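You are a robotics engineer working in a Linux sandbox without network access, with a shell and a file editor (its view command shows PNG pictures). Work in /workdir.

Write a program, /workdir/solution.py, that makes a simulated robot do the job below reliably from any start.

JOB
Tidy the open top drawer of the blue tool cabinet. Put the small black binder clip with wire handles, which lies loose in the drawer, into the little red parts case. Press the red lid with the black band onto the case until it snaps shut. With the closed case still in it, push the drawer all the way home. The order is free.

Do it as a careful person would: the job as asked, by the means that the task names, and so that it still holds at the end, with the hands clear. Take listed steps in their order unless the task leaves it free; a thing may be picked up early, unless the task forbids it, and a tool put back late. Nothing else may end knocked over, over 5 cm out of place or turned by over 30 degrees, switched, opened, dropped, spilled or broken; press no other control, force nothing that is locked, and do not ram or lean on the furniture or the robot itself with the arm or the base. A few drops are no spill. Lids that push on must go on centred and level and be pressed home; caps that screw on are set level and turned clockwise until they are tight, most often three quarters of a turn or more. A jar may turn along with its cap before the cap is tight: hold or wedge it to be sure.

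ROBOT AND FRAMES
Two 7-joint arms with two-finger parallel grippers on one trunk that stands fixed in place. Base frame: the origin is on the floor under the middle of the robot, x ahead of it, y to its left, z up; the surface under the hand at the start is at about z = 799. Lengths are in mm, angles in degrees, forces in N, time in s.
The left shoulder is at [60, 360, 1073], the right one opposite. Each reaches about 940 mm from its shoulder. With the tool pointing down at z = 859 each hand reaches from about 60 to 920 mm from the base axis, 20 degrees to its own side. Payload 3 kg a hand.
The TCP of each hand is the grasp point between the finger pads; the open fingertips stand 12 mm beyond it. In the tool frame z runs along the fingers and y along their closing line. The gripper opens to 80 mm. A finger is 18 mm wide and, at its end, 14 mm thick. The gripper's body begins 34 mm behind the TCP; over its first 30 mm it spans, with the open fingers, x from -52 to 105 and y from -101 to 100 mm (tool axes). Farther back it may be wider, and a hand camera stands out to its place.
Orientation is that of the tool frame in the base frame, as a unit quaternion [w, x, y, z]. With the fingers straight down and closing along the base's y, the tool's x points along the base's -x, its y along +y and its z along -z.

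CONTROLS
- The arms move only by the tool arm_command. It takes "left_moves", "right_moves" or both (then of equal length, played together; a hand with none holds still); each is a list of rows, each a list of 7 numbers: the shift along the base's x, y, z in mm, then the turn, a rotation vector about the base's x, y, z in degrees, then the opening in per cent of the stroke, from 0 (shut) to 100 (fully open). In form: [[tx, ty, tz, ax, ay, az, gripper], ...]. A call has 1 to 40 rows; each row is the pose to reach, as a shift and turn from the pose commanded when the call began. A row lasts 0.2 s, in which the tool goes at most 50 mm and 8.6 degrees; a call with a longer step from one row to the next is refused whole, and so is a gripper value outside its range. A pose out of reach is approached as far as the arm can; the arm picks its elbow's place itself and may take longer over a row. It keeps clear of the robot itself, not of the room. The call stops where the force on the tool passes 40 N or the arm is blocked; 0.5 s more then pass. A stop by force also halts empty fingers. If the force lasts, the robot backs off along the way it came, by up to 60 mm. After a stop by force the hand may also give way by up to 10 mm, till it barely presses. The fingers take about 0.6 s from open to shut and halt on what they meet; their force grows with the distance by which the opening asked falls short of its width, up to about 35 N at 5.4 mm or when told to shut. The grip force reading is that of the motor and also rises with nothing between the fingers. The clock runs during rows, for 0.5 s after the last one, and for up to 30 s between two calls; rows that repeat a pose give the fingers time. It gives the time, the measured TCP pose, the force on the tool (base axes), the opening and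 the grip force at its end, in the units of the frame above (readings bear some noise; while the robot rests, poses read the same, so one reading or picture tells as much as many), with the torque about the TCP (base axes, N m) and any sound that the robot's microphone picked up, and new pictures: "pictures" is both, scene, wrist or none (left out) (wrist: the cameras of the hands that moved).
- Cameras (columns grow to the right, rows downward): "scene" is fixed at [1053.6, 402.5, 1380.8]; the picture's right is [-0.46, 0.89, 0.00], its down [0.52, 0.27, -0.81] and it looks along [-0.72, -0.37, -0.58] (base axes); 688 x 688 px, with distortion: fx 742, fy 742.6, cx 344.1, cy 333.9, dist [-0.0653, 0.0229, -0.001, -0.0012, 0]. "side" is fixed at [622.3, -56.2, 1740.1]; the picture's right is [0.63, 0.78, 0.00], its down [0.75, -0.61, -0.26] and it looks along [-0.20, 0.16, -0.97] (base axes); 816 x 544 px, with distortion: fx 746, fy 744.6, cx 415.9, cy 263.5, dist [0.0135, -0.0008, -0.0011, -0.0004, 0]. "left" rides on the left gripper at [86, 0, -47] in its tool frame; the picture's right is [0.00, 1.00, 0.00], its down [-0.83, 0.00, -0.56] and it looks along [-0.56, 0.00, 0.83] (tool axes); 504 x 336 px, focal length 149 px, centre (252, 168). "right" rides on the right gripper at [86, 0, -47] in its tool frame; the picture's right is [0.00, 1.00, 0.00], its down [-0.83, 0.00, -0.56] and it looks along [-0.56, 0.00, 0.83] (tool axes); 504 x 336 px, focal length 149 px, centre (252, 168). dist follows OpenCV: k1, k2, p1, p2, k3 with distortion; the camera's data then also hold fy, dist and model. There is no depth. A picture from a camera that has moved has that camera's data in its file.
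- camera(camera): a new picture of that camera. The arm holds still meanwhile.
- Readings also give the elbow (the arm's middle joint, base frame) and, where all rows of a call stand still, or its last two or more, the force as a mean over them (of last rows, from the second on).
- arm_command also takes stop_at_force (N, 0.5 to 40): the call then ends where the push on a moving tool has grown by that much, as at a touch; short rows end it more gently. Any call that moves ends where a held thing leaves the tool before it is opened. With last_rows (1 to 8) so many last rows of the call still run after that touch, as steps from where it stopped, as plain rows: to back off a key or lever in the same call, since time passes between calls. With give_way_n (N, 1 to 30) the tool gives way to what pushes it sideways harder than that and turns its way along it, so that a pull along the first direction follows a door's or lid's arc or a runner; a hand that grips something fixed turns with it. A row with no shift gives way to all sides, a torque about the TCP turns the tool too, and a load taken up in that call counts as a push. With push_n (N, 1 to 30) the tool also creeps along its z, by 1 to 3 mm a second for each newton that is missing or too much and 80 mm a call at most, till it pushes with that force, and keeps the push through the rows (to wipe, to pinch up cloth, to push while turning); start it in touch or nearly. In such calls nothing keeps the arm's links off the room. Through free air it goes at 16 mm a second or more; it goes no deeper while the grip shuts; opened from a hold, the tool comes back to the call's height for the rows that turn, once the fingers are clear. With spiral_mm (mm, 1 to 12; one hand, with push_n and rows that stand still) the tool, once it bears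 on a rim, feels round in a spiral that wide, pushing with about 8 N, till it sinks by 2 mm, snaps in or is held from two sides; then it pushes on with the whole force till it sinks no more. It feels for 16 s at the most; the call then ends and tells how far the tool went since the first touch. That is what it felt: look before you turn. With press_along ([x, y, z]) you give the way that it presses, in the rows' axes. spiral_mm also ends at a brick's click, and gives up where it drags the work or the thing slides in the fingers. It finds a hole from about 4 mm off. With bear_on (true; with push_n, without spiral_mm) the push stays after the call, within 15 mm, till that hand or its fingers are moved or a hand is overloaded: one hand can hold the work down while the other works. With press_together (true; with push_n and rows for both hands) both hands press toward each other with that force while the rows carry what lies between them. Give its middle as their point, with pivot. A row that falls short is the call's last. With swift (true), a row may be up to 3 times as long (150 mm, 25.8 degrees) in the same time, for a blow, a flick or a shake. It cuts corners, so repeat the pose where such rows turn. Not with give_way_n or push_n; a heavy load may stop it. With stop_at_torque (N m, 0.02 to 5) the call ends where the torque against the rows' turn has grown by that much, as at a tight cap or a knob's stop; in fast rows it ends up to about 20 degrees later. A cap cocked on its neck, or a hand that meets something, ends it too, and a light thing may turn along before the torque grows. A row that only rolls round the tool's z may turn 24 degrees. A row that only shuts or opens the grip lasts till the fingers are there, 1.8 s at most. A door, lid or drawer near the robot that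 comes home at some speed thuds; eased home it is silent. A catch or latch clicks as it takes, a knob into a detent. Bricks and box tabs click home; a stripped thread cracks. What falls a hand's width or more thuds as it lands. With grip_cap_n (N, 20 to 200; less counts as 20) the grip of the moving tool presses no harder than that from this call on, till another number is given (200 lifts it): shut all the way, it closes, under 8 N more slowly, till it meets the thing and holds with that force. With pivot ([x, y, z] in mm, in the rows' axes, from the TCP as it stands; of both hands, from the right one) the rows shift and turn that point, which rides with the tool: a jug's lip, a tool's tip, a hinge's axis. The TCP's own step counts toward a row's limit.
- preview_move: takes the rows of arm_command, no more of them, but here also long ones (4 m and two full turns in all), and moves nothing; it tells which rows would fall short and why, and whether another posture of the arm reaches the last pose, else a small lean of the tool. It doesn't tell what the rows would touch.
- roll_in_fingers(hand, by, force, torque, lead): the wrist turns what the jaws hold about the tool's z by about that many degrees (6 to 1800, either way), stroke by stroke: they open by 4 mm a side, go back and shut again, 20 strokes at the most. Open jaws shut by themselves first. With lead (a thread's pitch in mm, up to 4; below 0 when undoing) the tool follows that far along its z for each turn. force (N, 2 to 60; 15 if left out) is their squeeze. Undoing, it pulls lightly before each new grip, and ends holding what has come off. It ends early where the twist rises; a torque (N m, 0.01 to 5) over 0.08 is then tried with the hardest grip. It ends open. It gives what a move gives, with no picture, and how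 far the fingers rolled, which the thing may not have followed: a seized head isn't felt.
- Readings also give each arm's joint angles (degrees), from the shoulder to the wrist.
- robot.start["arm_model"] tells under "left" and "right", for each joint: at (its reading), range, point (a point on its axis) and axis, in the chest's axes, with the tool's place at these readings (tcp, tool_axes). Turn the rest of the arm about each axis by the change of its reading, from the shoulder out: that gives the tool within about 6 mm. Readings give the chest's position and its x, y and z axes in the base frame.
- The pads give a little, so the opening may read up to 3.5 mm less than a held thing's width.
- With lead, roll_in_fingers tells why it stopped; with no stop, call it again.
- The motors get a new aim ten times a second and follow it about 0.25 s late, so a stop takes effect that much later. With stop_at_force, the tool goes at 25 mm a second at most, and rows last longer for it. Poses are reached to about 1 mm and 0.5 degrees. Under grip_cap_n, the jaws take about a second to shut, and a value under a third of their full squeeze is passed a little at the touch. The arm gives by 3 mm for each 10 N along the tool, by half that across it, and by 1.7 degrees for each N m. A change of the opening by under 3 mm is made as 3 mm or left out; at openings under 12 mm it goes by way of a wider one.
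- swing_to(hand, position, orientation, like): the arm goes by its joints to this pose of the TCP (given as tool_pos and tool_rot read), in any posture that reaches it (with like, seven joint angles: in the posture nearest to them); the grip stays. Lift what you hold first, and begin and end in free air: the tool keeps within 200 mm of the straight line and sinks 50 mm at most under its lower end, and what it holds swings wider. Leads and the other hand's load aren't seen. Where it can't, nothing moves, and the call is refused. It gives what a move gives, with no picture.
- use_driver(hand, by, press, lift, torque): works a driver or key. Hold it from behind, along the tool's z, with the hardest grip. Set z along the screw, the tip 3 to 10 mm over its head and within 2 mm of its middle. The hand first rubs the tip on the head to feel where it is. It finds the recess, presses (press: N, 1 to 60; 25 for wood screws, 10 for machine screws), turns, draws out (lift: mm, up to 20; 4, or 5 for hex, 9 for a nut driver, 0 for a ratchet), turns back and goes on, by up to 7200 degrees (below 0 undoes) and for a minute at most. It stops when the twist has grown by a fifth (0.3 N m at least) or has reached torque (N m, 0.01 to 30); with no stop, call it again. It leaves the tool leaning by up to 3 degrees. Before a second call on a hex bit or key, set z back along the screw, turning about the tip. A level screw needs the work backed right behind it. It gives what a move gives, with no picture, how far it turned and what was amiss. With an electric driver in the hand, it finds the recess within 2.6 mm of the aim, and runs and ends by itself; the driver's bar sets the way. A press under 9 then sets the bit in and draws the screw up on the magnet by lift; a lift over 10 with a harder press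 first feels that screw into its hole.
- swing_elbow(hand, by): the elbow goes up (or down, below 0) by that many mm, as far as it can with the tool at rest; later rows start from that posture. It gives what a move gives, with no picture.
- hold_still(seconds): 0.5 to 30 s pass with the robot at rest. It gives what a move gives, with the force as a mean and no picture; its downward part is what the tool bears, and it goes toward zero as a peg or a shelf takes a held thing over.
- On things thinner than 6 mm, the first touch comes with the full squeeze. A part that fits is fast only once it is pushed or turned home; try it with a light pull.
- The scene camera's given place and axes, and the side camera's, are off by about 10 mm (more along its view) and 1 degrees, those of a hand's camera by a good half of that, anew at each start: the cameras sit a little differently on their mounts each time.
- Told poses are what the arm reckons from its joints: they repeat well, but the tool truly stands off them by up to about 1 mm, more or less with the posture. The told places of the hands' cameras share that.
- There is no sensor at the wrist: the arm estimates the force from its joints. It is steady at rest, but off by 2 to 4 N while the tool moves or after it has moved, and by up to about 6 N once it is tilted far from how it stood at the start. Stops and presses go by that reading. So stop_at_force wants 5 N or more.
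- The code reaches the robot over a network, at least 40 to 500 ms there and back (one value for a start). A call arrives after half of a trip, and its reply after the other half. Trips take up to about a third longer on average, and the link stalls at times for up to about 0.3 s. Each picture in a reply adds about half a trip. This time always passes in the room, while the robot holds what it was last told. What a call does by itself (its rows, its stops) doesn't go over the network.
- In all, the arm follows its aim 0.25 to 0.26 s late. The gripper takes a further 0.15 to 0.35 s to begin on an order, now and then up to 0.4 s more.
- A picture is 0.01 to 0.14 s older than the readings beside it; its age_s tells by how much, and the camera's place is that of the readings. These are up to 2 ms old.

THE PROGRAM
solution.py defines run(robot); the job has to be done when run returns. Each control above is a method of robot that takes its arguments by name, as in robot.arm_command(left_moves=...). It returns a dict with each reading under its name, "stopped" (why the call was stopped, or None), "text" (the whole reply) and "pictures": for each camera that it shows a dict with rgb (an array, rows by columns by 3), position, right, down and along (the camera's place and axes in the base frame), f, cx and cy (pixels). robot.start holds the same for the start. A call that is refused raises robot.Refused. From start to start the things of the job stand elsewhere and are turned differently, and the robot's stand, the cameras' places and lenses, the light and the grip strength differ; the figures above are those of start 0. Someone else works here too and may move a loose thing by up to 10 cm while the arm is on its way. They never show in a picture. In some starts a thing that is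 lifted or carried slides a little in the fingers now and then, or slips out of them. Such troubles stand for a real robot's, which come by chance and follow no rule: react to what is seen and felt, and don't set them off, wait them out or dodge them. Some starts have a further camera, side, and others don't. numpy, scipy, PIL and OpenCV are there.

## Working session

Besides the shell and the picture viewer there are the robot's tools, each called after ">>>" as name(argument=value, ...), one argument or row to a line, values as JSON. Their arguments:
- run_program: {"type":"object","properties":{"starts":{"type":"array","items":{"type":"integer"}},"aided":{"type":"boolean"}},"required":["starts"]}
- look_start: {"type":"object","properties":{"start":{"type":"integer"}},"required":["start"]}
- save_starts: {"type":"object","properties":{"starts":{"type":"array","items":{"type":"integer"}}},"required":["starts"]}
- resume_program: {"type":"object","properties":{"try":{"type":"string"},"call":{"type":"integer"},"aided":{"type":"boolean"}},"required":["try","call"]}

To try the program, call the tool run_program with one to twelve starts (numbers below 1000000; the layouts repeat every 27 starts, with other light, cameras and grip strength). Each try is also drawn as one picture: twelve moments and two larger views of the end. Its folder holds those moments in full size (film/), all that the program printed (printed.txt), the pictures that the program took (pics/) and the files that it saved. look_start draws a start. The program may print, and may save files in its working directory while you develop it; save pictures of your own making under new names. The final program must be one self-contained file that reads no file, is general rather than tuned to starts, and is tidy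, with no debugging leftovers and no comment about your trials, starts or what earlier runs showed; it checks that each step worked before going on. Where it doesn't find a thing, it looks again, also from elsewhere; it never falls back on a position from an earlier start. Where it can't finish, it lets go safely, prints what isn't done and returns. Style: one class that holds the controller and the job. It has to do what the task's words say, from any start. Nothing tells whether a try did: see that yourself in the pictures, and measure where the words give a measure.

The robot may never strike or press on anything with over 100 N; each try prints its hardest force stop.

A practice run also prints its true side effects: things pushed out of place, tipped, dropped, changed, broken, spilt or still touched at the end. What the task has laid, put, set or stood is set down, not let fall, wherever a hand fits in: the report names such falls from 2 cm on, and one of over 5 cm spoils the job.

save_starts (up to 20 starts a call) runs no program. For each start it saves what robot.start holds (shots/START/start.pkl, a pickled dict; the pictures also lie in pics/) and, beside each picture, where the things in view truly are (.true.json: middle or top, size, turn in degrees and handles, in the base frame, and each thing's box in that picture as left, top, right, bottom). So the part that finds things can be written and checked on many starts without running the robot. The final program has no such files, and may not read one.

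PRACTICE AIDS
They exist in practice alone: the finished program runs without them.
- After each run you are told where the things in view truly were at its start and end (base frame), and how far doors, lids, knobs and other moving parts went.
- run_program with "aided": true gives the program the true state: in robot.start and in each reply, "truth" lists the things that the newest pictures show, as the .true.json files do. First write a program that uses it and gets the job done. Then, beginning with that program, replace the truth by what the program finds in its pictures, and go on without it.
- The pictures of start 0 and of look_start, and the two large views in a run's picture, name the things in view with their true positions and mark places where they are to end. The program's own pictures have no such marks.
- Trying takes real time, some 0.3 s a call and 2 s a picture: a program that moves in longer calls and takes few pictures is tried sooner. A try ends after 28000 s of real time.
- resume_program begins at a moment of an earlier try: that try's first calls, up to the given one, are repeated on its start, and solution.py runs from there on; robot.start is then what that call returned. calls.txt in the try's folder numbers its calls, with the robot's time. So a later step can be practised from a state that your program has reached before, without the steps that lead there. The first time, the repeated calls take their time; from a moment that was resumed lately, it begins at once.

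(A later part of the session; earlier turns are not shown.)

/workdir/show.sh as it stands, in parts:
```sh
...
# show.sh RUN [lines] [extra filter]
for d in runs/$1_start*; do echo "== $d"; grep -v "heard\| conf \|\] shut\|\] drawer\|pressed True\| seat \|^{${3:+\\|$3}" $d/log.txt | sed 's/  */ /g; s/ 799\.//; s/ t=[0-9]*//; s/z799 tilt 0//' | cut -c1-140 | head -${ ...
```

```bash
cd /workdir && for d in runs/030_*; do echo == $d; cut -c1-140 $d/log.txt | grep -v " conf \|] pick\|surveyed\|drawer \[" | sed 's/  */ /g; s/ t=[0-9]*//' | awk '/NOT FOUND/{n++; if(n>2) next} !/NOT FOUND/{n=0} {print}' | sed -n '4,45p'; done
```

```text
== runs/030_start30
[40] pinch0 clip [ 51. 4.7 -50. ] left [ 66.2 15.2 812.5 -160. 0. 0. ] open 40.0 by [ 35. -60.6 0. ]
[43] DOUBT case ['0.51', '0.48'] err [-30 56 0] z799 tilt 0
Setback: the case is no longer where it was
[48] found case [176.1 -47.3 90.5] 1.02 err [0 0 1] z799 tilt 0
[48] drag clip [ 51. 4.7 -50. ] left [ 61.7 13.7 817. -180. 0. 0. ] open 0.0 by [65.8 23.9 0. ]
[70] found clip [116.5 28. -52. ] lying 0.59 0.31 0.14 err [ 0 -1 -1] z799 tilt 0
[82] === DROP lid 25 10 60 55 -> [29.3 41.4] [798.0, 825.0] tilt 11
[86] in case False lying 1.03 [798.0, 825.0]
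[89] NOT FOUND clip lying 0.00 0.00 0.00 
[101] found clip [ 91.5 -117.4 132. ] lying 0.32 0.27 0.18 err [1 3 6] z798 tilt 11
[101] drag lid [ 131.6 -149.5 90. ] right [ 131.6 -149.5 824.5 60. 0. 0. ] open 0.0 by [ 37.6 -13.7 0. ]
[117] found lid [ 169.3 -162.8 90.4] 0.78 err [1 1 0] z799 tilt 0
[119] DOUBT clip ['0.18', '0.42'] err [-31 15 13] z799 tilt 11
Setback: the clip is no longer where it was
[123] in case False lying 1.03 [799.0, 825.0]
[136] found clip [ 124.3 -129.8 126. ] lying 0.35 0.31 0.20 err [2 2 7] z799 tilt 11
[136] drag lid [ 169.3 -162.8 90.4] left [ 169.3 -162.8 824.5 165. 0. 0. ] open 0.0 by [ 37.6 -13.7 0. ]
[152] found lid [ 205.9 -176.3 90.8] 0.86 err [0 0 1] z799 tilt 0
[152] drag lid [ 205.9 -176.3 90.8] left [ 211.3 -177.8 826.4 165. 15. 0. ] open 0.0 by [-20. 34.6 0. ]
[168] found lid [ 185.8 -141.9 90.6] 0.86 err [0 0 1] z799 tilt 0
[168] drag lid [ 185.8 -141.9 90.6] left [ 185.8 -141.9 824.5 0. 0. 0. ] open 0.0 by [ 6.9 -39.4 0. ]
[186] found lid [ 193.9 -180.8 90.9] 0.84 err [0 1 1] z799 tilt 0
[188] DOUBT clip ['0.20', '0.32'] err [-23 28 9] z799 tilt 11
Setback: the clip is no longer where it was
[192] in case False lying 1.03 [799.0, 825.0]
[203] found clip [ 145.2 -158.2 120. ] lying 0.25 0.16 0.20 err [-2 0 3] z799 tilt 11
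[203] drag lid [ 193.9 -180.8 90.9] right [ 193.9 -180.8 824.5 30. 0. 0. ] open 0.0 by [ 6.9 39.4 0. ]
[220] found lid [ 202.3 -141.1 90.5] 0.75 err [1 1 1] z799 tilt 0
[220] drag lid [ 202.3 -141.1 90.5] right [ 202.3 -141.1 824.5 30. 0. 0. ] open 0.0 by [ 20. -34.6 0. ]
STUCK
== runs/030_start33
[42] DOUBT clip ['0.27', '0.27'] err [-58 25 0] z799 tilt 0
Setback: the clip is no longer where it was
[53] found clip [ 213.5 -60. -178. ] lying 0.35 err [0 2 0] z799 tilt 0
[64] === DROP lid 0 0 20 55 -> [-14. 20.7] [808.0, 829.0] tilt 5
[69] in case False lying 1.02 [808.0, 829.0]
[72] NOT FOUND clip lying ['0.22', '0.12'] 
[74] NOT FOUND clip lying ['0.12', '0.12'] 
[100] SWEEP lid 70 -60 True
[109] OPEN WIDER True 350 369.5
Setback: the clip is nowhere to be seen
[112] NOT FOUND lid 0.00 
[122] found lid [ 129.1 -215.7 106.6] 0.74 err [1 0 0] z799 tilt 0
[126] in case False lying 1.01 [804.0, 829.0]
[129] NOT FOUND clip lying ['0.13', '0.14'] 
[134] NOT FOUND clip lying ['0.14', '0.08'] 
[163] found clip [ 108.7 -229.2 72. ] standing 0.16 0.26 0.19 err [-17 9 -77] z804 tilt 9
[163] drag lid [ 129.1 -215.7 106.6] right [ 105.4 -179.7 824.5 45. 0. 0. ] open 80.0 by [ 65. 112.6 0. ]
[183] found lid [ 193.5 -103.5 106.7] 0.83 err [0 0 0] z799 tilt 0
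[192] set down [119.1 67.6 834.9 169.8 15. 0. ]
[201] found case [121.7 66.5 170. ] 0.94 err [0 0 0] z799 tilt 0
Setback: no hand can get at the lid
Setback: no hand can get at the lid
[201] drag lid [ 193.5 -103.5 106.7] right [ 193.5 -103.5 824.5 -120. 0. 0. ] open 0.0 by [-6.9 39.4 0. ]
[220] found lid [185.8 -64.8 106.8] 0.86 err [0 0 0] z799 tilt 0
[220] drag clip [ 108.7 -229.2 72. ] right [ 179.8 -215.6 851. -60. 0. 0. ] open 80.0 by [-59. 19.2 0. ]
[222] DOUBT clip ['0.19', '0.15'] err [ 50 -137 -76] z804 tilt 9
Setback: the clip is no longer where it was
[226] in case False standing 1.01 [804.0, 829.0]
[239] NOT FOUND clip side 0.11 0.09 0.12 
[252] found clip [176.5 -70.4 -20. ] standing 0.20 0.31 0.19 err [ -14 23 -168] z804 tilt 9
[252] drag lid [185.8 -64.8 106.8] left [178.9 -88.9 824.5 -0. 0. 0. ] open 80.0 by [50. 86.6 0. ]
STUCK
== runs/030_start39
[44] drag clip [50.5 41. 4. ] right [ 71.5 96.6 819.9 -30. 30. 0. ] open 80.0 by [76.6 64.3 0. ]
[46] DOUBT clip ['0.21', '0.40'] err [68 42 3] z799 tilt 0
Setback: the clip is no longer where it was
[59] found clip [ 30.5 -37. 4. ] lying 0.36 err [-1 2 3] z799 tilt 0
[59] drag clip [ 30.5 -37. 4. ] right [ 28.6 -36. 821.9 -180. -30. 0. ] open 0.0 by [70. 0. 0.]
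[86] found clip [100.5 -36. -2. ] lying 0.45 0.25 0.16 err [ 0 2 -3] z799 tilt 0
[86] drag clip [100.5 -36. -2. ] left [ 100.5 -35. 819. -150. 0. 0. ] open 0.0 by [ 37.6 -13.7 0. ]
[106] found clip [138.5 -52. 0. ] lying 0.50 0.27 0.16 err [-1 -1 -1] z799 tilt 0
[118] === DROP case 45 25 45 55 -> [-85.4 -83. ] [786.0, 816.0] tilt 166
[122] in case False lying 1.03 [786.0, 816.0]
[132] found clip [148.8 -71.1 74. ] lying 0.59 0.26 0.22 err [ -1 1 180] z786 tilt 166
[132] drag clip [148.8 -71.1 74. ] left [135.4 -67.2 817. -75. 0. 0. ] open 0.0 by [37.6 13.7 0. ]
[147] in case False lying 1.03 [786.0, 816.0]
[157] found clip [184.3 -58.3 72. ] lying 0.59 0.26 0.14 err [ -1 1 179] z786 tilt 166
[168] === DROP case 0 30 0 55 -> [-3.7 3.4] [801.0, 855.0] tilt 97
[172] in case True jammed 0.24 0.42 0.24 [801.0, 855.0]
[176] SWEEP case 70 -2 True
[180] SWEEP case -70 2 True
[184] in case True jammed 0.29 0.40 0.18 [801.0, 855.0]
[188] SWEEP case 70 -2 True
[192] SWEEP case -70 2 True
[196] in case True jammed 0.20 0.47 0.29 [801.0, 855.0]
[200] SWEEP case 70 -2 True
[204] SWEEP case -70 2 True
[208] in case True jammed 0.26 0.37 0.21 [801.0, 855.0]
[212] SWEEP case 70 -2 True
[216] SWEEP case -70 2 True
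[220] in case True jammed 0.21 0.41 0.27 [801.0, 855.0]
[224] SWEEP case 70 -2 True
[228] SWEEP case -70 2 True
[232] in case True jammed 0.31 0.43 0.23 [801.0, 855.0]
[236] SWEEP case 70 -2 True
[240] SWEEP case -70 2 True
[244] in case True jammed 0.24 0.37 0.23 [801.0, 855.0]
[248] SWEEP case 70 -2 True
[252] SWEEP case -70 2 True
[256] in case True jammed 0.27 0.47 0.19 [801.0, 855.0]
STUCK
== runs/030_start46
[40] drag clip [ 26.5 -59. 176. ] right [ 31.7 -45. 825.9 165. -30. 0. ] open 0.0 by [94. 34.2 0. ]
[65] found clip [120.5 -25. 176. ] lying 0.63 0.26 0.19 err [ 0 1 -1] z799 tilt 0
[76] === DROP lid 40 0 90 55 -> [9.2 0.3] [808.0, 829.0] tilt 4
[80] in case False lying 0.82 [808.0, 829.0]
[83] NOT FOUND clip lying ['0.51', '0.12'] 
[85] NOT FOUND clip lying ['0.12', '0.11'] 
[112] SWEEP lid 70 -60 True
[121] OPEN WIDER True 351 370.2
Setback: the clip is nowhere to be seen
[126] found lid [ 130.4 -250.5 90.8] 0.82 err [0 0 0] z799 tilt 0
[130] in case False lying 0.89 [808.0, 829.0]
[133] NOT FOUND clip lying ['0.10', '0.12'] 
[135] NOT FOUND clip lying ['0.12', '0.14'] 
[156] found clip [ 221.7 -292. -2. ] side 0.07 0.09 0.22 err [ 31 -98 178] z808 tilt 4
[156] pinch0 clip [ 221.7 -292. -2. ] left [ 222.4 -270. 815.4 -92. -30. 0. ] open 30.0 by [-22.6 128. 0. ]
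[160] DOUBT clip ['0.22', '0.24'] err [ 31 -98 178] z808 tilt 4
Setback: the clip is no longer where it was
[164] in case False side 1.01 [808.0, 829.0]
[167] NOT FOUND clip lying 0.00 0.00 0.00 
[177] NOT FOUND clip side 0.11 0.11 0.12 
[205] SWEEP lid 70 -60 False
[205] SWEEP lid -70 60 False
[205] OPEN WIDER False 351 370.2
Setback: the clip is nowhere to be seen
[208] NOT FOUND lid 0.00 
[213] NOT FOUND lid 0.00 
[223] found lid [ 130.1 -250.4 90.6] 0.75 err [0 0 0] z799 tilt 0
[227] in case False side 1.03 [808.0, 829.0]
[243] found clip [ 237.5 -293.4 2. ] standing 0.07 0.29 0.11 err [ 41 -110 -178] z808 tilt 4
Setback: no hand can get at the clip
Setback: no hand can get at the clip
Setback: no hand can get at the clip
Setback: no hand can get at the clip
Setback: no hand can get at the clip
STUCK
```

```bash
cd /workdir; ls; ls dev; wc -l dev/part_*.py; cat build.py; cat stub.py; cat res.sh
```

```text
build.py
dev
dev_bak1
dev_bak2
ds.py
ed.py
fake.py
grain.pkl
he3.npy
mont.py
mounts.pkl
moves.pkl
o1.txt
o2.txt
o36.txt
pics
res.sh
runs
shots
show.sh
solution.py
start0
stub.py
summ.py
t1.py
t10.py
t11.py
t12.py
t13.py
t14.py
t2.py
t20.py
t21.py
t22.py
t23.py
t24.py
t25.py
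t26.py
t27.py
t28.py
t29.py
t3.py
t30.py
t31.py
t32.py
t33.py
t34.py
t35.py
t36.py
t37.py
t38.py
t39.py
t4.py
t40.py
t41.py
t42.py
t43.py
t44.py
t45.py
t46.py
t47.py
t48.py
t49.py
t5.py
t50.py
t51.py
t52.py
t53.py
t6.py
t7.py
t8.py
t9.py
viz
__pycache__
aided.py
base.py
cam.py
core.py
exp_drag.py
exp_drop.py
part_0_head.py
part_1_robot.py
part_2_pictures.py
part_2_see.py
part_3_job.py
  184 dev/part_0_head.py
  290 dev/part_1_robot.py
  351 dev/part_2_pictures.py
  246 dev/part_2_see.py
  666 dev/part_3_job.py
 1737 total
import glob
open('/workdir/dev/core.py','w').write(''.join(open(f).read() for f in sorted(glob.glob('/workdir/dev/part_*.py'))))
import sys; sys.path.insert(0,'/workdir/dev')
import aided
def run(robot): aided.go(robot)
#!/bin/bash
# res.sh RUN CALL : write a resuming stub
cat > /workdir/solution.py <<F
import sys; sys.path.insert(0,'/workdir/dev')
import aided
def run(robot): aided.go(robot,resume=('$1',$2))
F
cd /workdir/dev; python3 -c "
import pickle;print(list(pickle.load(open('../runs/$1/states.pkl','rb'))))"
```

```bash
cd /workdir; cat dev/part_0_head.py dev/part_1_robot.py
```

```text
"""Put the binder clip into the parts case, snap the lid on and shut the drawer.

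Lengths are in mm, angles in degrees. A hand pose is (x, y, z, yaw, pitch, roll) in the base
frame, with the fingers straight down at zero pitch and roll; a thing's place is (x, y, z, yaw)
of the middle of its foot. The drawer frame has its origin under the middle of the drawer's
inner front wall, u running toward the cabinet and v to the left.
"""
from collections import Counter
from contextlib import contextmanager, suppress
from itertools import compress, islice, product
from types import SimpleNamespace

import cv2
import numpy as np
from scipy import ndimage
from scipy.cluster.hierarchy import fclusterdata
from scipy.optimize import least_squares
from scipy.spatial.transform import Rotation


class DrawerTidier:
    GOALS = {"clip": "putting the clip into the case", "lid": "snapping the lid shut",
             "case": "leaving the shut case in its place", "drawer": "pushing the drawer home"}

    HANDS = ("left", "right")
    SIDE = {"left": 1, "right": -1}
    OTHER = {"left": "right", "right": "left"}
    CAMERAS = ("left", "right", "scene", "side")

    # The furniture, as boxes (low corner, high corner). The cabinet's u counts from its face.
    FLOOR = 799.0
    HALF_WIDTH = 300.5
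    DEPTH = 397.0
    WIDEST = 352.0  # the u of the cabinet's face with the drawer just short of its end stop
    DRAWER = {
        "floor": ((0, -303, 780), (400, 303, FLOOR)),
        "front wall": ((-17, -316, 783), (0, 316, 901)),
        "back wall": ((DEPTH, -303, 780), (400, 303, 901)),
        "left wall": ((0, HALF_WIDTH, 780), (400, 303, 901)),
        "right wall": ((0, -303, 780), (400, -HALF_WIDTH, 901)),
        "panel": ((-17, -315, 901), (-2, 315, 930.5)),
        "handle": ((-51.5, -291, 902), (-18, 291, 927.5)),
    }
    CABINET = {
        "rail": ((0, -339.5, 933), (450, 339.5, 971)),
        "left side": ((0, 316, 0), (450, 339.5, 933)),
        "right side": ((0, -339.5, 0), (450, -316, 933)),
        "lower drawers": ((-34, -316, 0), (450, 316, 780)),
        "oven base": ((0, -250, 971), (500, 250, 1080)),
        "oven door": ((-10, -255, 1080), (500, 255, 1600)),
        "oven dial": ((-26, -184, 1008), (0, -136, 1056)),
        "oven handle": ((-74, -219, 1190), (-10, -191, 1440)),
    }

    # The loose things. The clip's wire handles point along its +y.
    SIZE = {"case": (90.0, 50.0, 40.0), "lid": (92.0, 52.0, 13.5), "clip": (32.0, 53.0, 17.0)}
    # Their outlines, as (half length, half width, foot, top, rounding, 1 for red or -1 for black).
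    SHAPES = {"case": [(45.2, 25.4, 0, 41.6, 4.2, 1)], "lid": [(46.1, 26, 0, 11, 5, 1), (14.8, 26, 10.8, 12.8, 0.5, -1)]}
    RIM = 40.0  # the height of the lid's foot on the case
    JOLT = 8.0  # how far loose things slide on as the drawer shuts itself
    CLIP_BODY_Y = -18.0
    # A quarter of the clip, as lines (start, end, outward way): the spine, the knee and the lip
    # across it, the rim of its open side, and a wire handle.
    CLIP_LINES = (((0, -25.3, 7.6), (15, -25.3, 7.6), (0, -0.7, 0.7)), ((0, -9, 7), (15, -9, 7), (0, 0.3, 1)),
                  ((0, -5, 1), (9, -5, 1), (0, 1, 0)), ((16.3, -24, 7.4), (16.3, -9, 6), (0.7, 0, 0.7)),
                  ((16.3, -25.3, 0), (16.3, -25.3, 7), (0.7, -0.7, 0)), ((13, -5.5, 1), (7, -1.5, 1), (0, 1, 0)),
                  ((5.3, 1, 0.5), (7, 22, 0.5), (1, 0, 0)), ((0, 26, 0.5), (4.5, 26, 0.5), (0, 1, 0)))
    # The ways in which the clip can rest, as turns about its x and y.
    STANCES = {"lying": (-7, 0), "standing": (90, 0), "side": (0, 90)}

    # Mixes of red, green and blue that bring out the edges of things.
    RED, BLUE, LIGHT = (1, -0.55, 0), (-1, 0, 1), (0.3, 0.3, 0)
    # The scores from which a thing counts as seen.
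    SURE = {"case": 0.55, "lid": 0.55, "clip": 0.2}
    # Where the left hand looks over the drawer from, as (v, z, yaw, pitch); the right one mirrors it.
    VIEWPOINTS = ((130, 1010, 0, 20), (200, 930, 80, 15), (40, 930, 60, 10), (110, 930, -80, 15), (0, 990, -50, 0))

    # The robot.
    HAND_CAMERA = (86, 0, -47)
    TIP = 12.0
    FINGER_HALF_WIDTH = 9.0
    FINGER_THICKNESS = 14.0
    STROKE = 80.0
    JOINT_STEPS = (36, 16, 36, 16, 16, 16, 16)  # the most that each joint may turn between two checked poses
    LEANS = (0, 15, 30, 44, 58, -15, -24, -30)
    MARGIN = 4.0
    TRAVEL_MARGIN = 8.0
    ARM_MARGIN = 8.0
    # How far a fixed camera and a hand camera may sit off their told place and axes.
    MOUNT_SPREAD = ((8, 8, 14, 0.8, 0.8, 0.8), (4, 4, 5, 0.5, 0.5, 0.5))

    def __init__(self, robot):
        self.robot = robot
        self.reading = robot.start
        self.sounds = []
        chest = np.array(robot.start["chest position"])
        self.arms = {}
        for hand in self.HANDS:
            model = {key: np.array(value, float) for key, value in robot.start["arm_model"][hand].items()}
            model["point"] += chest
            model["tcp"] += chest
            self.arms[hand] = SimpleNamespace(**model, pose=np.zeros(6), parked=False, load=None,
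                                              opening=self.gap(hand))
            self.arms[hand].pose = self.measured(hand)
        self.mounts = {name: np.zeros(6) for name in self.CAMERAS}
        self.drawer = np.zeros(4)
        self.face = 0.0
        self.marks = np.zeros((0, 3))
        self.things = {}
        self.doubted = {}
        self.size = dict(self.SIZE)
        self.stance = "lying"
        self.held = None
        self.touched = False
        self.lifted = False
        self.snapped = False
        self.case_home = None
        self.draws = 0
        self.chance = np.random.default_rng(0)
        self.done = dict.fromkeys(self.GOALS, False)

    # ------------------------------------------------------------------ geometry

    @staticmethod
    def wrap(angle, period=360.0):
        return (angle + period / 2) % period - period / 2

    @staticmethod
    def angle(first, second):
        return np.degrees(np.arctan2(np.linalg.norm(np.cross(first, second)), np.dot(first, second)))

    @staticmethod
    def turned(points, yaw):
        """Points turned about the vertical."""
        cos, sin = np.cos(np.radians(yaw)), np.sin(np.radians(yaw))
        x, y, z = np.moveaxis(np.asarray(points, float), -1, 0)
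        return np.stack(np.broadcast_arrays(cos * x - sin * y, sin * x + cos * y, z), -1)

    def from_frame(self, place, points):
        place = np.asarray(place, float)
        return self.turned(points, place[..., 3]) + place[..., :3]

    def into_frame(self, place, points):
        return self.turned(np.asarray(points, float) - place[:3], -place[3])

    @staticmethod
    def tool_axes(poses):
        angles = np.asarray(poses, float)[..., [3, 5, 4]]
        return Rotation.from_euler("ZXY", angles, degrees=True).as_matrix() * [-1, 1, -1]

    @staticmethod
    def raised(pose, height):
        return pose + [0, 0, height, 0, 0, 0]

    def outline(self, name):
        length, width, height = self.size[name]
        return (-length / 2, -width / 2, 0), (length / 2, width / 2, height)

    def clip_lines(self, stance, step=5.0):
        """The clip's lines as (points, direction, outward way), about the middle of its foot."""
        turn = Rotation.from_euler("xy", self.STANCES[stance], degrees=True).as_matrix()
        lines = np.vstack([np.array(self.CLIP_LINES) * (x, 1, z) for x in (1, -1) for z in (1, -1)]) @ turn.T
        ends = lines[:, :2].reshape(-1, 3)
        lines[:, :2] -= np.r_[(ends.min(0) + ends.max(0))[:2] / 2, ends[:, 2].min()]
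        counts = np.ceil(np.linalg.norm(lines[:, 1] - lines[:, 0], axis=1) / step)
        return [(start + np.outer((np.arange(count) + 0.5) / count, end - start), end - start, outward)
                for (start, end, outward), count in zip(lines, counts)]

    def furniture(self):
        """The drawer's and the cabinet's boxes as name: (frame, low corner, high corner)."""
        cabinet = np.r_[self.from_frame(self.drawer, (self.face, 0, 0)), self.drawer[3]]
        boxes = {name: (self.drawer, *box) for name, box in self.DRAWER.items()}
        return boxes | {name: (cabinet, *box) for name, box in self.CABINET.items()}

    def obstacles(self):
        return self.furniture() | {name: (place, *self.outline(name)) for name, place in self.things.items()}

    def distance(self, points, box):
        """Signed distance of points from a box."""
        frame, low, high = box
        local = self.into_frame(frame, points)
        beyond = np.maximum(low - local, local - high)
        return np.linalg.norm(np.maximum(beyond, 0), axis=-1) + np.minimum(beyond.max(-1), 0)

    # ------------------------------------------------------------------ the robot's shape

    def finger_balls(self, opening, side):
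        """Balls (x, y, z, radius) in the tool frame that outline one finger."""
        levels = ((10, 14), (2, 14), (-6, 16), (-14, 21), (-22, 25), (-32, 28))
        return np.array([(x, side * (opening / 2 + y), z, 2)
                         for z, thickness in levels for x in (-7, 7) for y in (2, thickness - 2)])

    @staticmethod
    def hand_parts():
        """Balls in the tool frame that outline the palm, its block, the camera and the flange."""
        across, upward = np.linspace(-97, 96, 14), np.linspace(-41, -120, 7)
        palm = [(x * (1 + (-41 - z) / 120), y, z, 6) for x in (-14, 14) for y in across for z in upward
                if y in across[[0, -1]] or z in upward[[0, 3, -1]]]
        block = [(-48, y, z, 5) for y in (-14, 0, 14) for z in (-48, -63, -78)]
        camera = [(x, y, z, 5) for y in (-9, 9) for x, z in ((92, -48), (105, -57), (97, -71), (83, -62))]
        stalk = [(x, 0, z, 8) for x, z in ((72, -70), (58, -78), (44, -86))]
        flange = [(0, 0, z, r) for z, r in ((-100, 36), (-130, 46), (-165, 47), (-200, 48), (-225, 47))]
        flange += [(34 * np.cos(angle), 34 * np.sin(angle), -254, 15) for angle in np.arange(10) * np.pi / 5]
        return [np.array(part, float) for part in (palm, block, camera + stalk, flange)]

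    def chain(self, hand, joints):
        """Joint points, joint axes, TCP and tool axes at these joint angles."""
        arm = self.arms[hand]
        steps = Rotation.from_rotvec(arm.axis * (joints - arm.at)[:, None], degrees=True).as_matrix()
        turn, shift = np.eye(3), np.zeros(3)
        points, axes = np.empty((7, 3)), np.empty((7, 3))
        for i, step in enumerate(steps):
            points[i], axes[i] = turn @ arm.point[i] + shift, turn @ arm.axis[i]
            turn = turn @ step
            shift = points[i] - turn @ arm.point[i]
        return points, axes, turn @ arm.tcp + shift, turn @ arm.tool_axes.T

    def arm_balls(self, hand, joints):
        """Balls in the base frame that outline the arm from the shoulder to the wrist."""
        points, axes, tcp, tool = self.chain(hand, joints)
        shoulder, upper, elbow, wrist = points[1:5]
        back, aside = axes[4] * np.sign(axes[4] @ (elbow - wrist)), -self.SIDE[hand] * axes[5]
        head = tcp - 207 * tool[:, 2]
        balls = [(shoulder + share * (upper - shoulder), 68) for share in (0.25, 0.5, 0.75)]
        balls += [(elbow + out * axes[3], 62) for out in (-55, 0, 55)]
        balls += [(wrist + far * back + out * aside, radius) for far, out, radius in (
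            (300, 0, 62), (250, 0, 62), (200, 20, 60), (150, 65, 38), (105, 85, 38), (60, 90, 42),
            (0, 85, 52), (0, 40, 52), (0, -5, 52))]
        balls += [((wrist + head) / 2 + 15 * aside, 52), (head + 25 * aside, 46)]
        return np.array([(*centre, radius) for centre, radius in balls])

    def follow(self, hand, joints, poses):
        """The joint angles that the arm passes along the poses; None if it cannot follow them."""
        low, high = self.arms[hand].range.T + [[8], [-8]]
        low[3] = 40
        low, high = np.minimum(low, joints - 1), np.maximum(high, joints + 1)

        def solve(matrix):
            step = np.degrees(matrix.T @ np.linalg.solve(matrix @ matrix.T + 1e-5 * np.eye(6), error))
            return step, (joints + step >= low) & (joints + step <= high)

        track = []
        for pose, goal in zip(poses, self.tool_axes(poses)):
            points, axes, tcp, tool = self.chain(hand, joints)
            error = np.r_[(pose[:3] - tcp) / 1000, np.cross(tool.T, goal.T).sum(0) / 2]
            jacobian = np.r_[np.cross(axes, (tcp - points) / 1000).T, axes.T]
            step, within = solve(jacobian)
            if within.sum() == 6 and within[0] != within[2]:  # a shoulder joint at its stop leaves its share to the others
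                step, within = solve(jacobian * within)
            if (abs(step) > self.JOINT_STEPS).any() or not within.all():
                return None
            joints = joints + step
            track.append(joints)
        return track

    def room_around(self, balls, boxes):
        """For each set of balls, the least distance from the boxes."""
        room = np.full(balls.shape[:-2], 999.0)
        corners = np.array(list(product(*zip(balls.min((0, 1))[:3], balls.max((0, 1))[:3]))))
        for box in boxes:
            local = self.into_frame(box[0], corners)
            if (local.min(0) - box[2]).max() < 100 and (box[1] - local.max(0)).max() < 100:
                room = np.minimum(room, (self.distance(balls[..., :3], box) - balls[..., 3]).min(-1))
        return room

    def hand_room(self, poses, opening, touch=(), load=None, boxes=None):
        """Free room round the hand at each pose; fingers and load may meet the boxes named in touch."""
        poses = np.atleast_2d(poses)
        boxes = boxes or self.obstacles()
        axes = self.tool_axes(poses)

        def placed(balls):
            centres = balls[:, :3] @ axes.transpose(0, 2, 1) + poses[:, None, :3]
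            return np.dstack([centres, np.broadcast_to(balls[:, 3], centres.shape[:2])])

        tips = [self.finger_balls(opening, side) for side in (-1, 1)] + ([] if load is None else [load])
        others = [box for name, box in boxes.items() if name not in touch]
        return np.minimum(self.room_around(placed(np.vstack(self.hand_parts())), boxes.values()),
                          self.room_around(placed(np.vstack(tips)), others))

    def arm_room(self, hand, track, boxes=None):
        balls = np.array([self.arm_balls(hand, joints) for joints in track])
        return self.room_around(balls, (boxes or self.obstacles()).values())

    # ------------------------------------------------------------------ planning

    @staticmethod
    def between(stops, step=15.0, turn=5.0):
        """Poses from the first stop on through the others, at most a step and a turn apart."""
        poses = []
        for start, end in zip(stops, stops[1:]):
            change = end - start
            count = np.ceil(max(np.linalg.norm(change[:3]) / step, np.linalg.norm(change[3:]) / turn, 1))
            poses += [start + change * i / count for i in range(1, int(count) + 1)]
        return np.array(poses)

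    def detours(self, pose):
        """Ways out from a pose into the free air over the drawer, the shortest first."""
        u, v, z = self.into_frame(self.drawer, pose[:3])

        def inward(to_u, height, upright):
            spot = self.from_frame(self.drawer, (to_u, np.clip(v, -170, 170), max(z, height)))
            return np.r_[spot, pose[3], pose[4:] * (1 - upright)]

        middle = self.face / 2
        back = pose - np.r_[70 * self.tool_axes(pose)[:, 2], 0, 0, 0]
        return [[], [inward(middle, 885, 1)], [self.raised(pose, max(985 - z, 30))], [back],
                [back, inward(middle, 940, 1)], [inward(middle - 40, 1010, 1)], [inward(20, 1060, 0.5)],
                [np.r_[self.from_frame(self.drawer, (u - 90, v, max(z, 1010))), pose[3:]]]]

    def route(self, hand, goal, opening, load=None, onward=()):
        """Stops that bring the hand to the goal clear of everything, such that it can go onward."""
        start, joints = self.arms[hand].pose, self.joints(hand)
        boxes = self.obstacles()
        direct = self.follow(hand, joints, self.between([start, goal, *onward]))
        if direct is not None and self.arm_room(hand, direct[-1:])[0] < 0:
            return None
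        need = min(self.TRAVEL_MARGIN, self.hand_room([start, goal], opening, load=load).min() - 1)
        arm_need = min(self.ARM_MARGIN, self.arm_room(hand, [joints])[0] - 1)

        def clear(*stops):
            if len(stops) < 2:
                return True
            return self.hand_room(self.between(stops), opening, load=load, boxes=boxes).min() >= need

        if direct is not None and clear(start, goal) and self.arm_room(hand, direct).min() >= arm_need:
            return [goal]
        outs = [way for way in self.detours(start) if clear(start, *way)]
        ins = [way[::-1] for way in self.detours(goal) if clear(goal, *way)]
        routes = [[start, *out, *back, goal] for out, back in product(outs, ins)][1:]
        routes.sort(key=lambda stops: np.linalg.norm(np.diff(stops, axis=0)[:, :3], axis=1).sum())
        for stops in islice((stops for stops in routes if clear(*stops)), 2 if direct is None else 6):
            track = self.follow(hand, joints, self.between([*stops, *onward]))
            if track is not None and self.arm_room(hand, track, boxes).min() >= arm_need:
                return stops[1:]
        return None

    def aimed(self, hand, pose):
        """The pose with the yaw that the wrist can reach, and a measure of how awkward it is."""
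        head, shoulder = pose[:3] - 207 * self.tool_axes(pose)[:, 2], self.arms[hand].point[1]
        reach = head - shoulder
        bearing = np.degrees(np.arctan2(reach[1], reach[0]))
        twist = self.wrap(pose[3] - bearing + 45)
        stretch = np.linalg.norm(reach)
        awkward = max(abs(twist) - 120, 0) * 0.6 + max(stretch - 680, 300 - stretch, 0) * 0.25
        if abs(twist) > 168 or stretch > 800 or np.linalg.norm(head - shoulder * (1, -1, 1)) < 280:
            awkward = np.inf
        return np.r_[pose[:3], bearing - 45 + twist, pose[4:]], awkward

    def plans(self, options, touch=(), hands=HANDS, load=None, rise=0.0, tries=30):
        """Feasible plans for the options, the best first.

        An option has a pose, an opening and a cost, and may have poses to go onward through. Its
        plan adds the hand, the hover pose that lies rise away from it and the route to there.
        """
        unmoved = {name: box for name, box in self.obstacles().items() if name not in touch or name == "floor"}
        ranked = []
        for opening in {option.opening for option in options}:
            group = [option for option in options if option.opening == opening]
            poses = np.array([option.pose for option in group])
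            rooms = self.hand_room(poses, opening, touch, load)
            going = (rooms >= self.MARGIN) & [hasattr(option, "onward") for option in group]
            if going.any():
                ends = poses[going] + [option.onward[-1] for option in compress(group, going)]
                rooms[going] = np.minimum(rooms[going], self.hand_room(ends, opening, touch, load, unmoved))
            for option, room in zip(group, rooms):
                for hand in hands if room >= self.MARGIN else ():
                    pose, awkward = self.aimed(hand, option.pose)
                    arm = self.arms[hand]
                    cost = (option.cost + awkward + 2.0 * max(16 - room, 0) + 10 * arm.parked
                            + 0.02 * abs(pose[3] - arm.pose[3]))
                    if np.isfinite(cost):
                        ranked.append((cost, hand, pose, option))
        for cost, hand, pose, option in sorted(ranked, key=lambda entry: entry[0])[:tries]:
            onward = [pose + change for change in getattr(option, "onward", ())]
            if onward and self.hand_room(self.between([pose, *onward], step=8), option.opening, touch, load,
                                         unmoved).min() < self.MARGIN - 0.5:
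                continue
            for way in (np.array([0, 0, 1.0]), -self.tool_axes(pose)[:, 2]):
                hover = pose + np.r_[way * rise / way[2], 0, 0, 0]
                path = self.between([hover, pose], step=8)
                if self.hand_room(path, option.opening, touch, load).min() >= self.MARGIN - 0.5:
                    stops = self.route(hand, hover, option.opening, load, [pose, *onward])
                    if stops is not None:
                        yield SimpleNamespace(**vars(option) | dict(hand=hand, pose=pose, hover=hover, stops=stops,
                                                                    touch=touch))
                    break

    def best(self, options, **how):
        return next(self.plans(options, **how), None)

    # ------------------------------------------------------------------ moving

    def joints(self, hand):
        return np.array(self.reading[hand + "_joint angles"], float)

    def gap(self, hand):
        return self.reading[hand + "_grip_width"]

    def measured(self, hand):
        w, x, y, z = self.reading[hand + "_tool_rot"]
        turn = Rotation.from_matrix(Rotation.from_quat([x, y, z, w]).as_matrix() * [-1, 1, -1])
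        yaw, roll, pitch = turn.as_euler("ZXY", degrees=True)
        known = self.arms[hand].pose[3]
        return np.r_[self.reading[hand + "_tool_pos"], known + self.wrap(yaw - known), pitch, roll]

    def note(self, reading):
        self.reading = reading
        self.sounds += [line for line in reading["text"].splitlines() if line.startswith("heard")]

    def heard(self, sound):
        return any(sound in line for line in self.sounds)

    def slide(self, hand, goal, step=40.0, rest=0, **limits):
        """Move straight to the goal. Tells whether the move ran to its end."""
        arm = self.arms[hand]
        poses = self.between([arm.pose, goal], step, turn=7.0)
        poses = np.vstack([poses] + [goal] * rest)
        for first in range(0, len(poses), 24):
            part = poses[first:first + 24]
            turns = Rotation.from_matrix(self.tool_axes(part) @ self.tool_axes(arm.pose).T)
            grip = np.full(len(part), np.clip(100 * arm.opening / self.STROKE, 0, 100))
            rows = np.c_[part[:, :3] - arm.pose[:3], turns.as_rotvec(degrees=True), grip]
            self.note(self.robot.arm_command(**{hand + "_moves": rows.tolist()}, **limits))
            arm.pose, arm.parked = part[-1], False
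            if self.reading["stopped"]:
                arm.pose = self.measured(hand)
                return False
        return True

    def move(self, hand, goal, step=40.0, **limits):
        """Move straight through free air; anything in the way is a setback."""
        if not self.slide(hand, goal, step, **limits):
            raise RuntimeError(f"the {hand} hand was stopped: {self.reading['stopped']}")
        error = self.measured(hand) - goal
        if np.linalg.norm(error[:3]) > 6 or abs(error[3:]).max() > 3:
            self.arms[hand].pose = self.measured(hand)
            raise RuntimeError(f"the {hand} hand fell short of its goal")

    def travel(self, hand, stops):
        """Pass through planned stops, slowly where there is little room."""
        arm = self.arms[hand]
        for goal in stops:
            if abs(goal - arm.pose).max() > 0.3:
                room = self.hand_room(self.between([arm.pose, goal]), arm.opening, load=arm.load).min()
                self.move(hand, goal, np.clip(room, 15, 20 if arm.load is not None else 40))

    def set_grip(self, hand, opening, **limits):
        arm = self.arms[hand]
        if arm.opening != opening:
            arm.opening = opening
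            self.slide(hand, arm.pose, rest=2, **limits)

    def park(self, hand):
        """Take the hand out of the way, to its own side of the robot."""
        side = self.SIDE[hand]
        if self.arms[hand].parked:
            return
        for (x, y, z), turn in product(((270, 540, 1130), (200, 620, 1130), (330, 450, 1130)), (0, -60, 60)):
            goal = np.array([x, side * y, z, side * 30 - 20 + turn, 0, 0], float)
            stops = self.route(hand, goal, self.arms[hand].opening)
            if stops is not None:
                self.travel(hand, stops)
                self.arms[hand].parked = True
                return
        raise RuntimeError(f"no clear way to park the {hand} hand")

    def approach(self, plan):
        """Bring the plan's hand to its hover pose, with the other hand out of the way."""
        self.park(self.OTHER[plan.hand])
        if self.arms[plan.hand].load is None:
            self.arms[plan.hand].opening = plan.opening
        self.travel(plan.hand, plan.stops)
```

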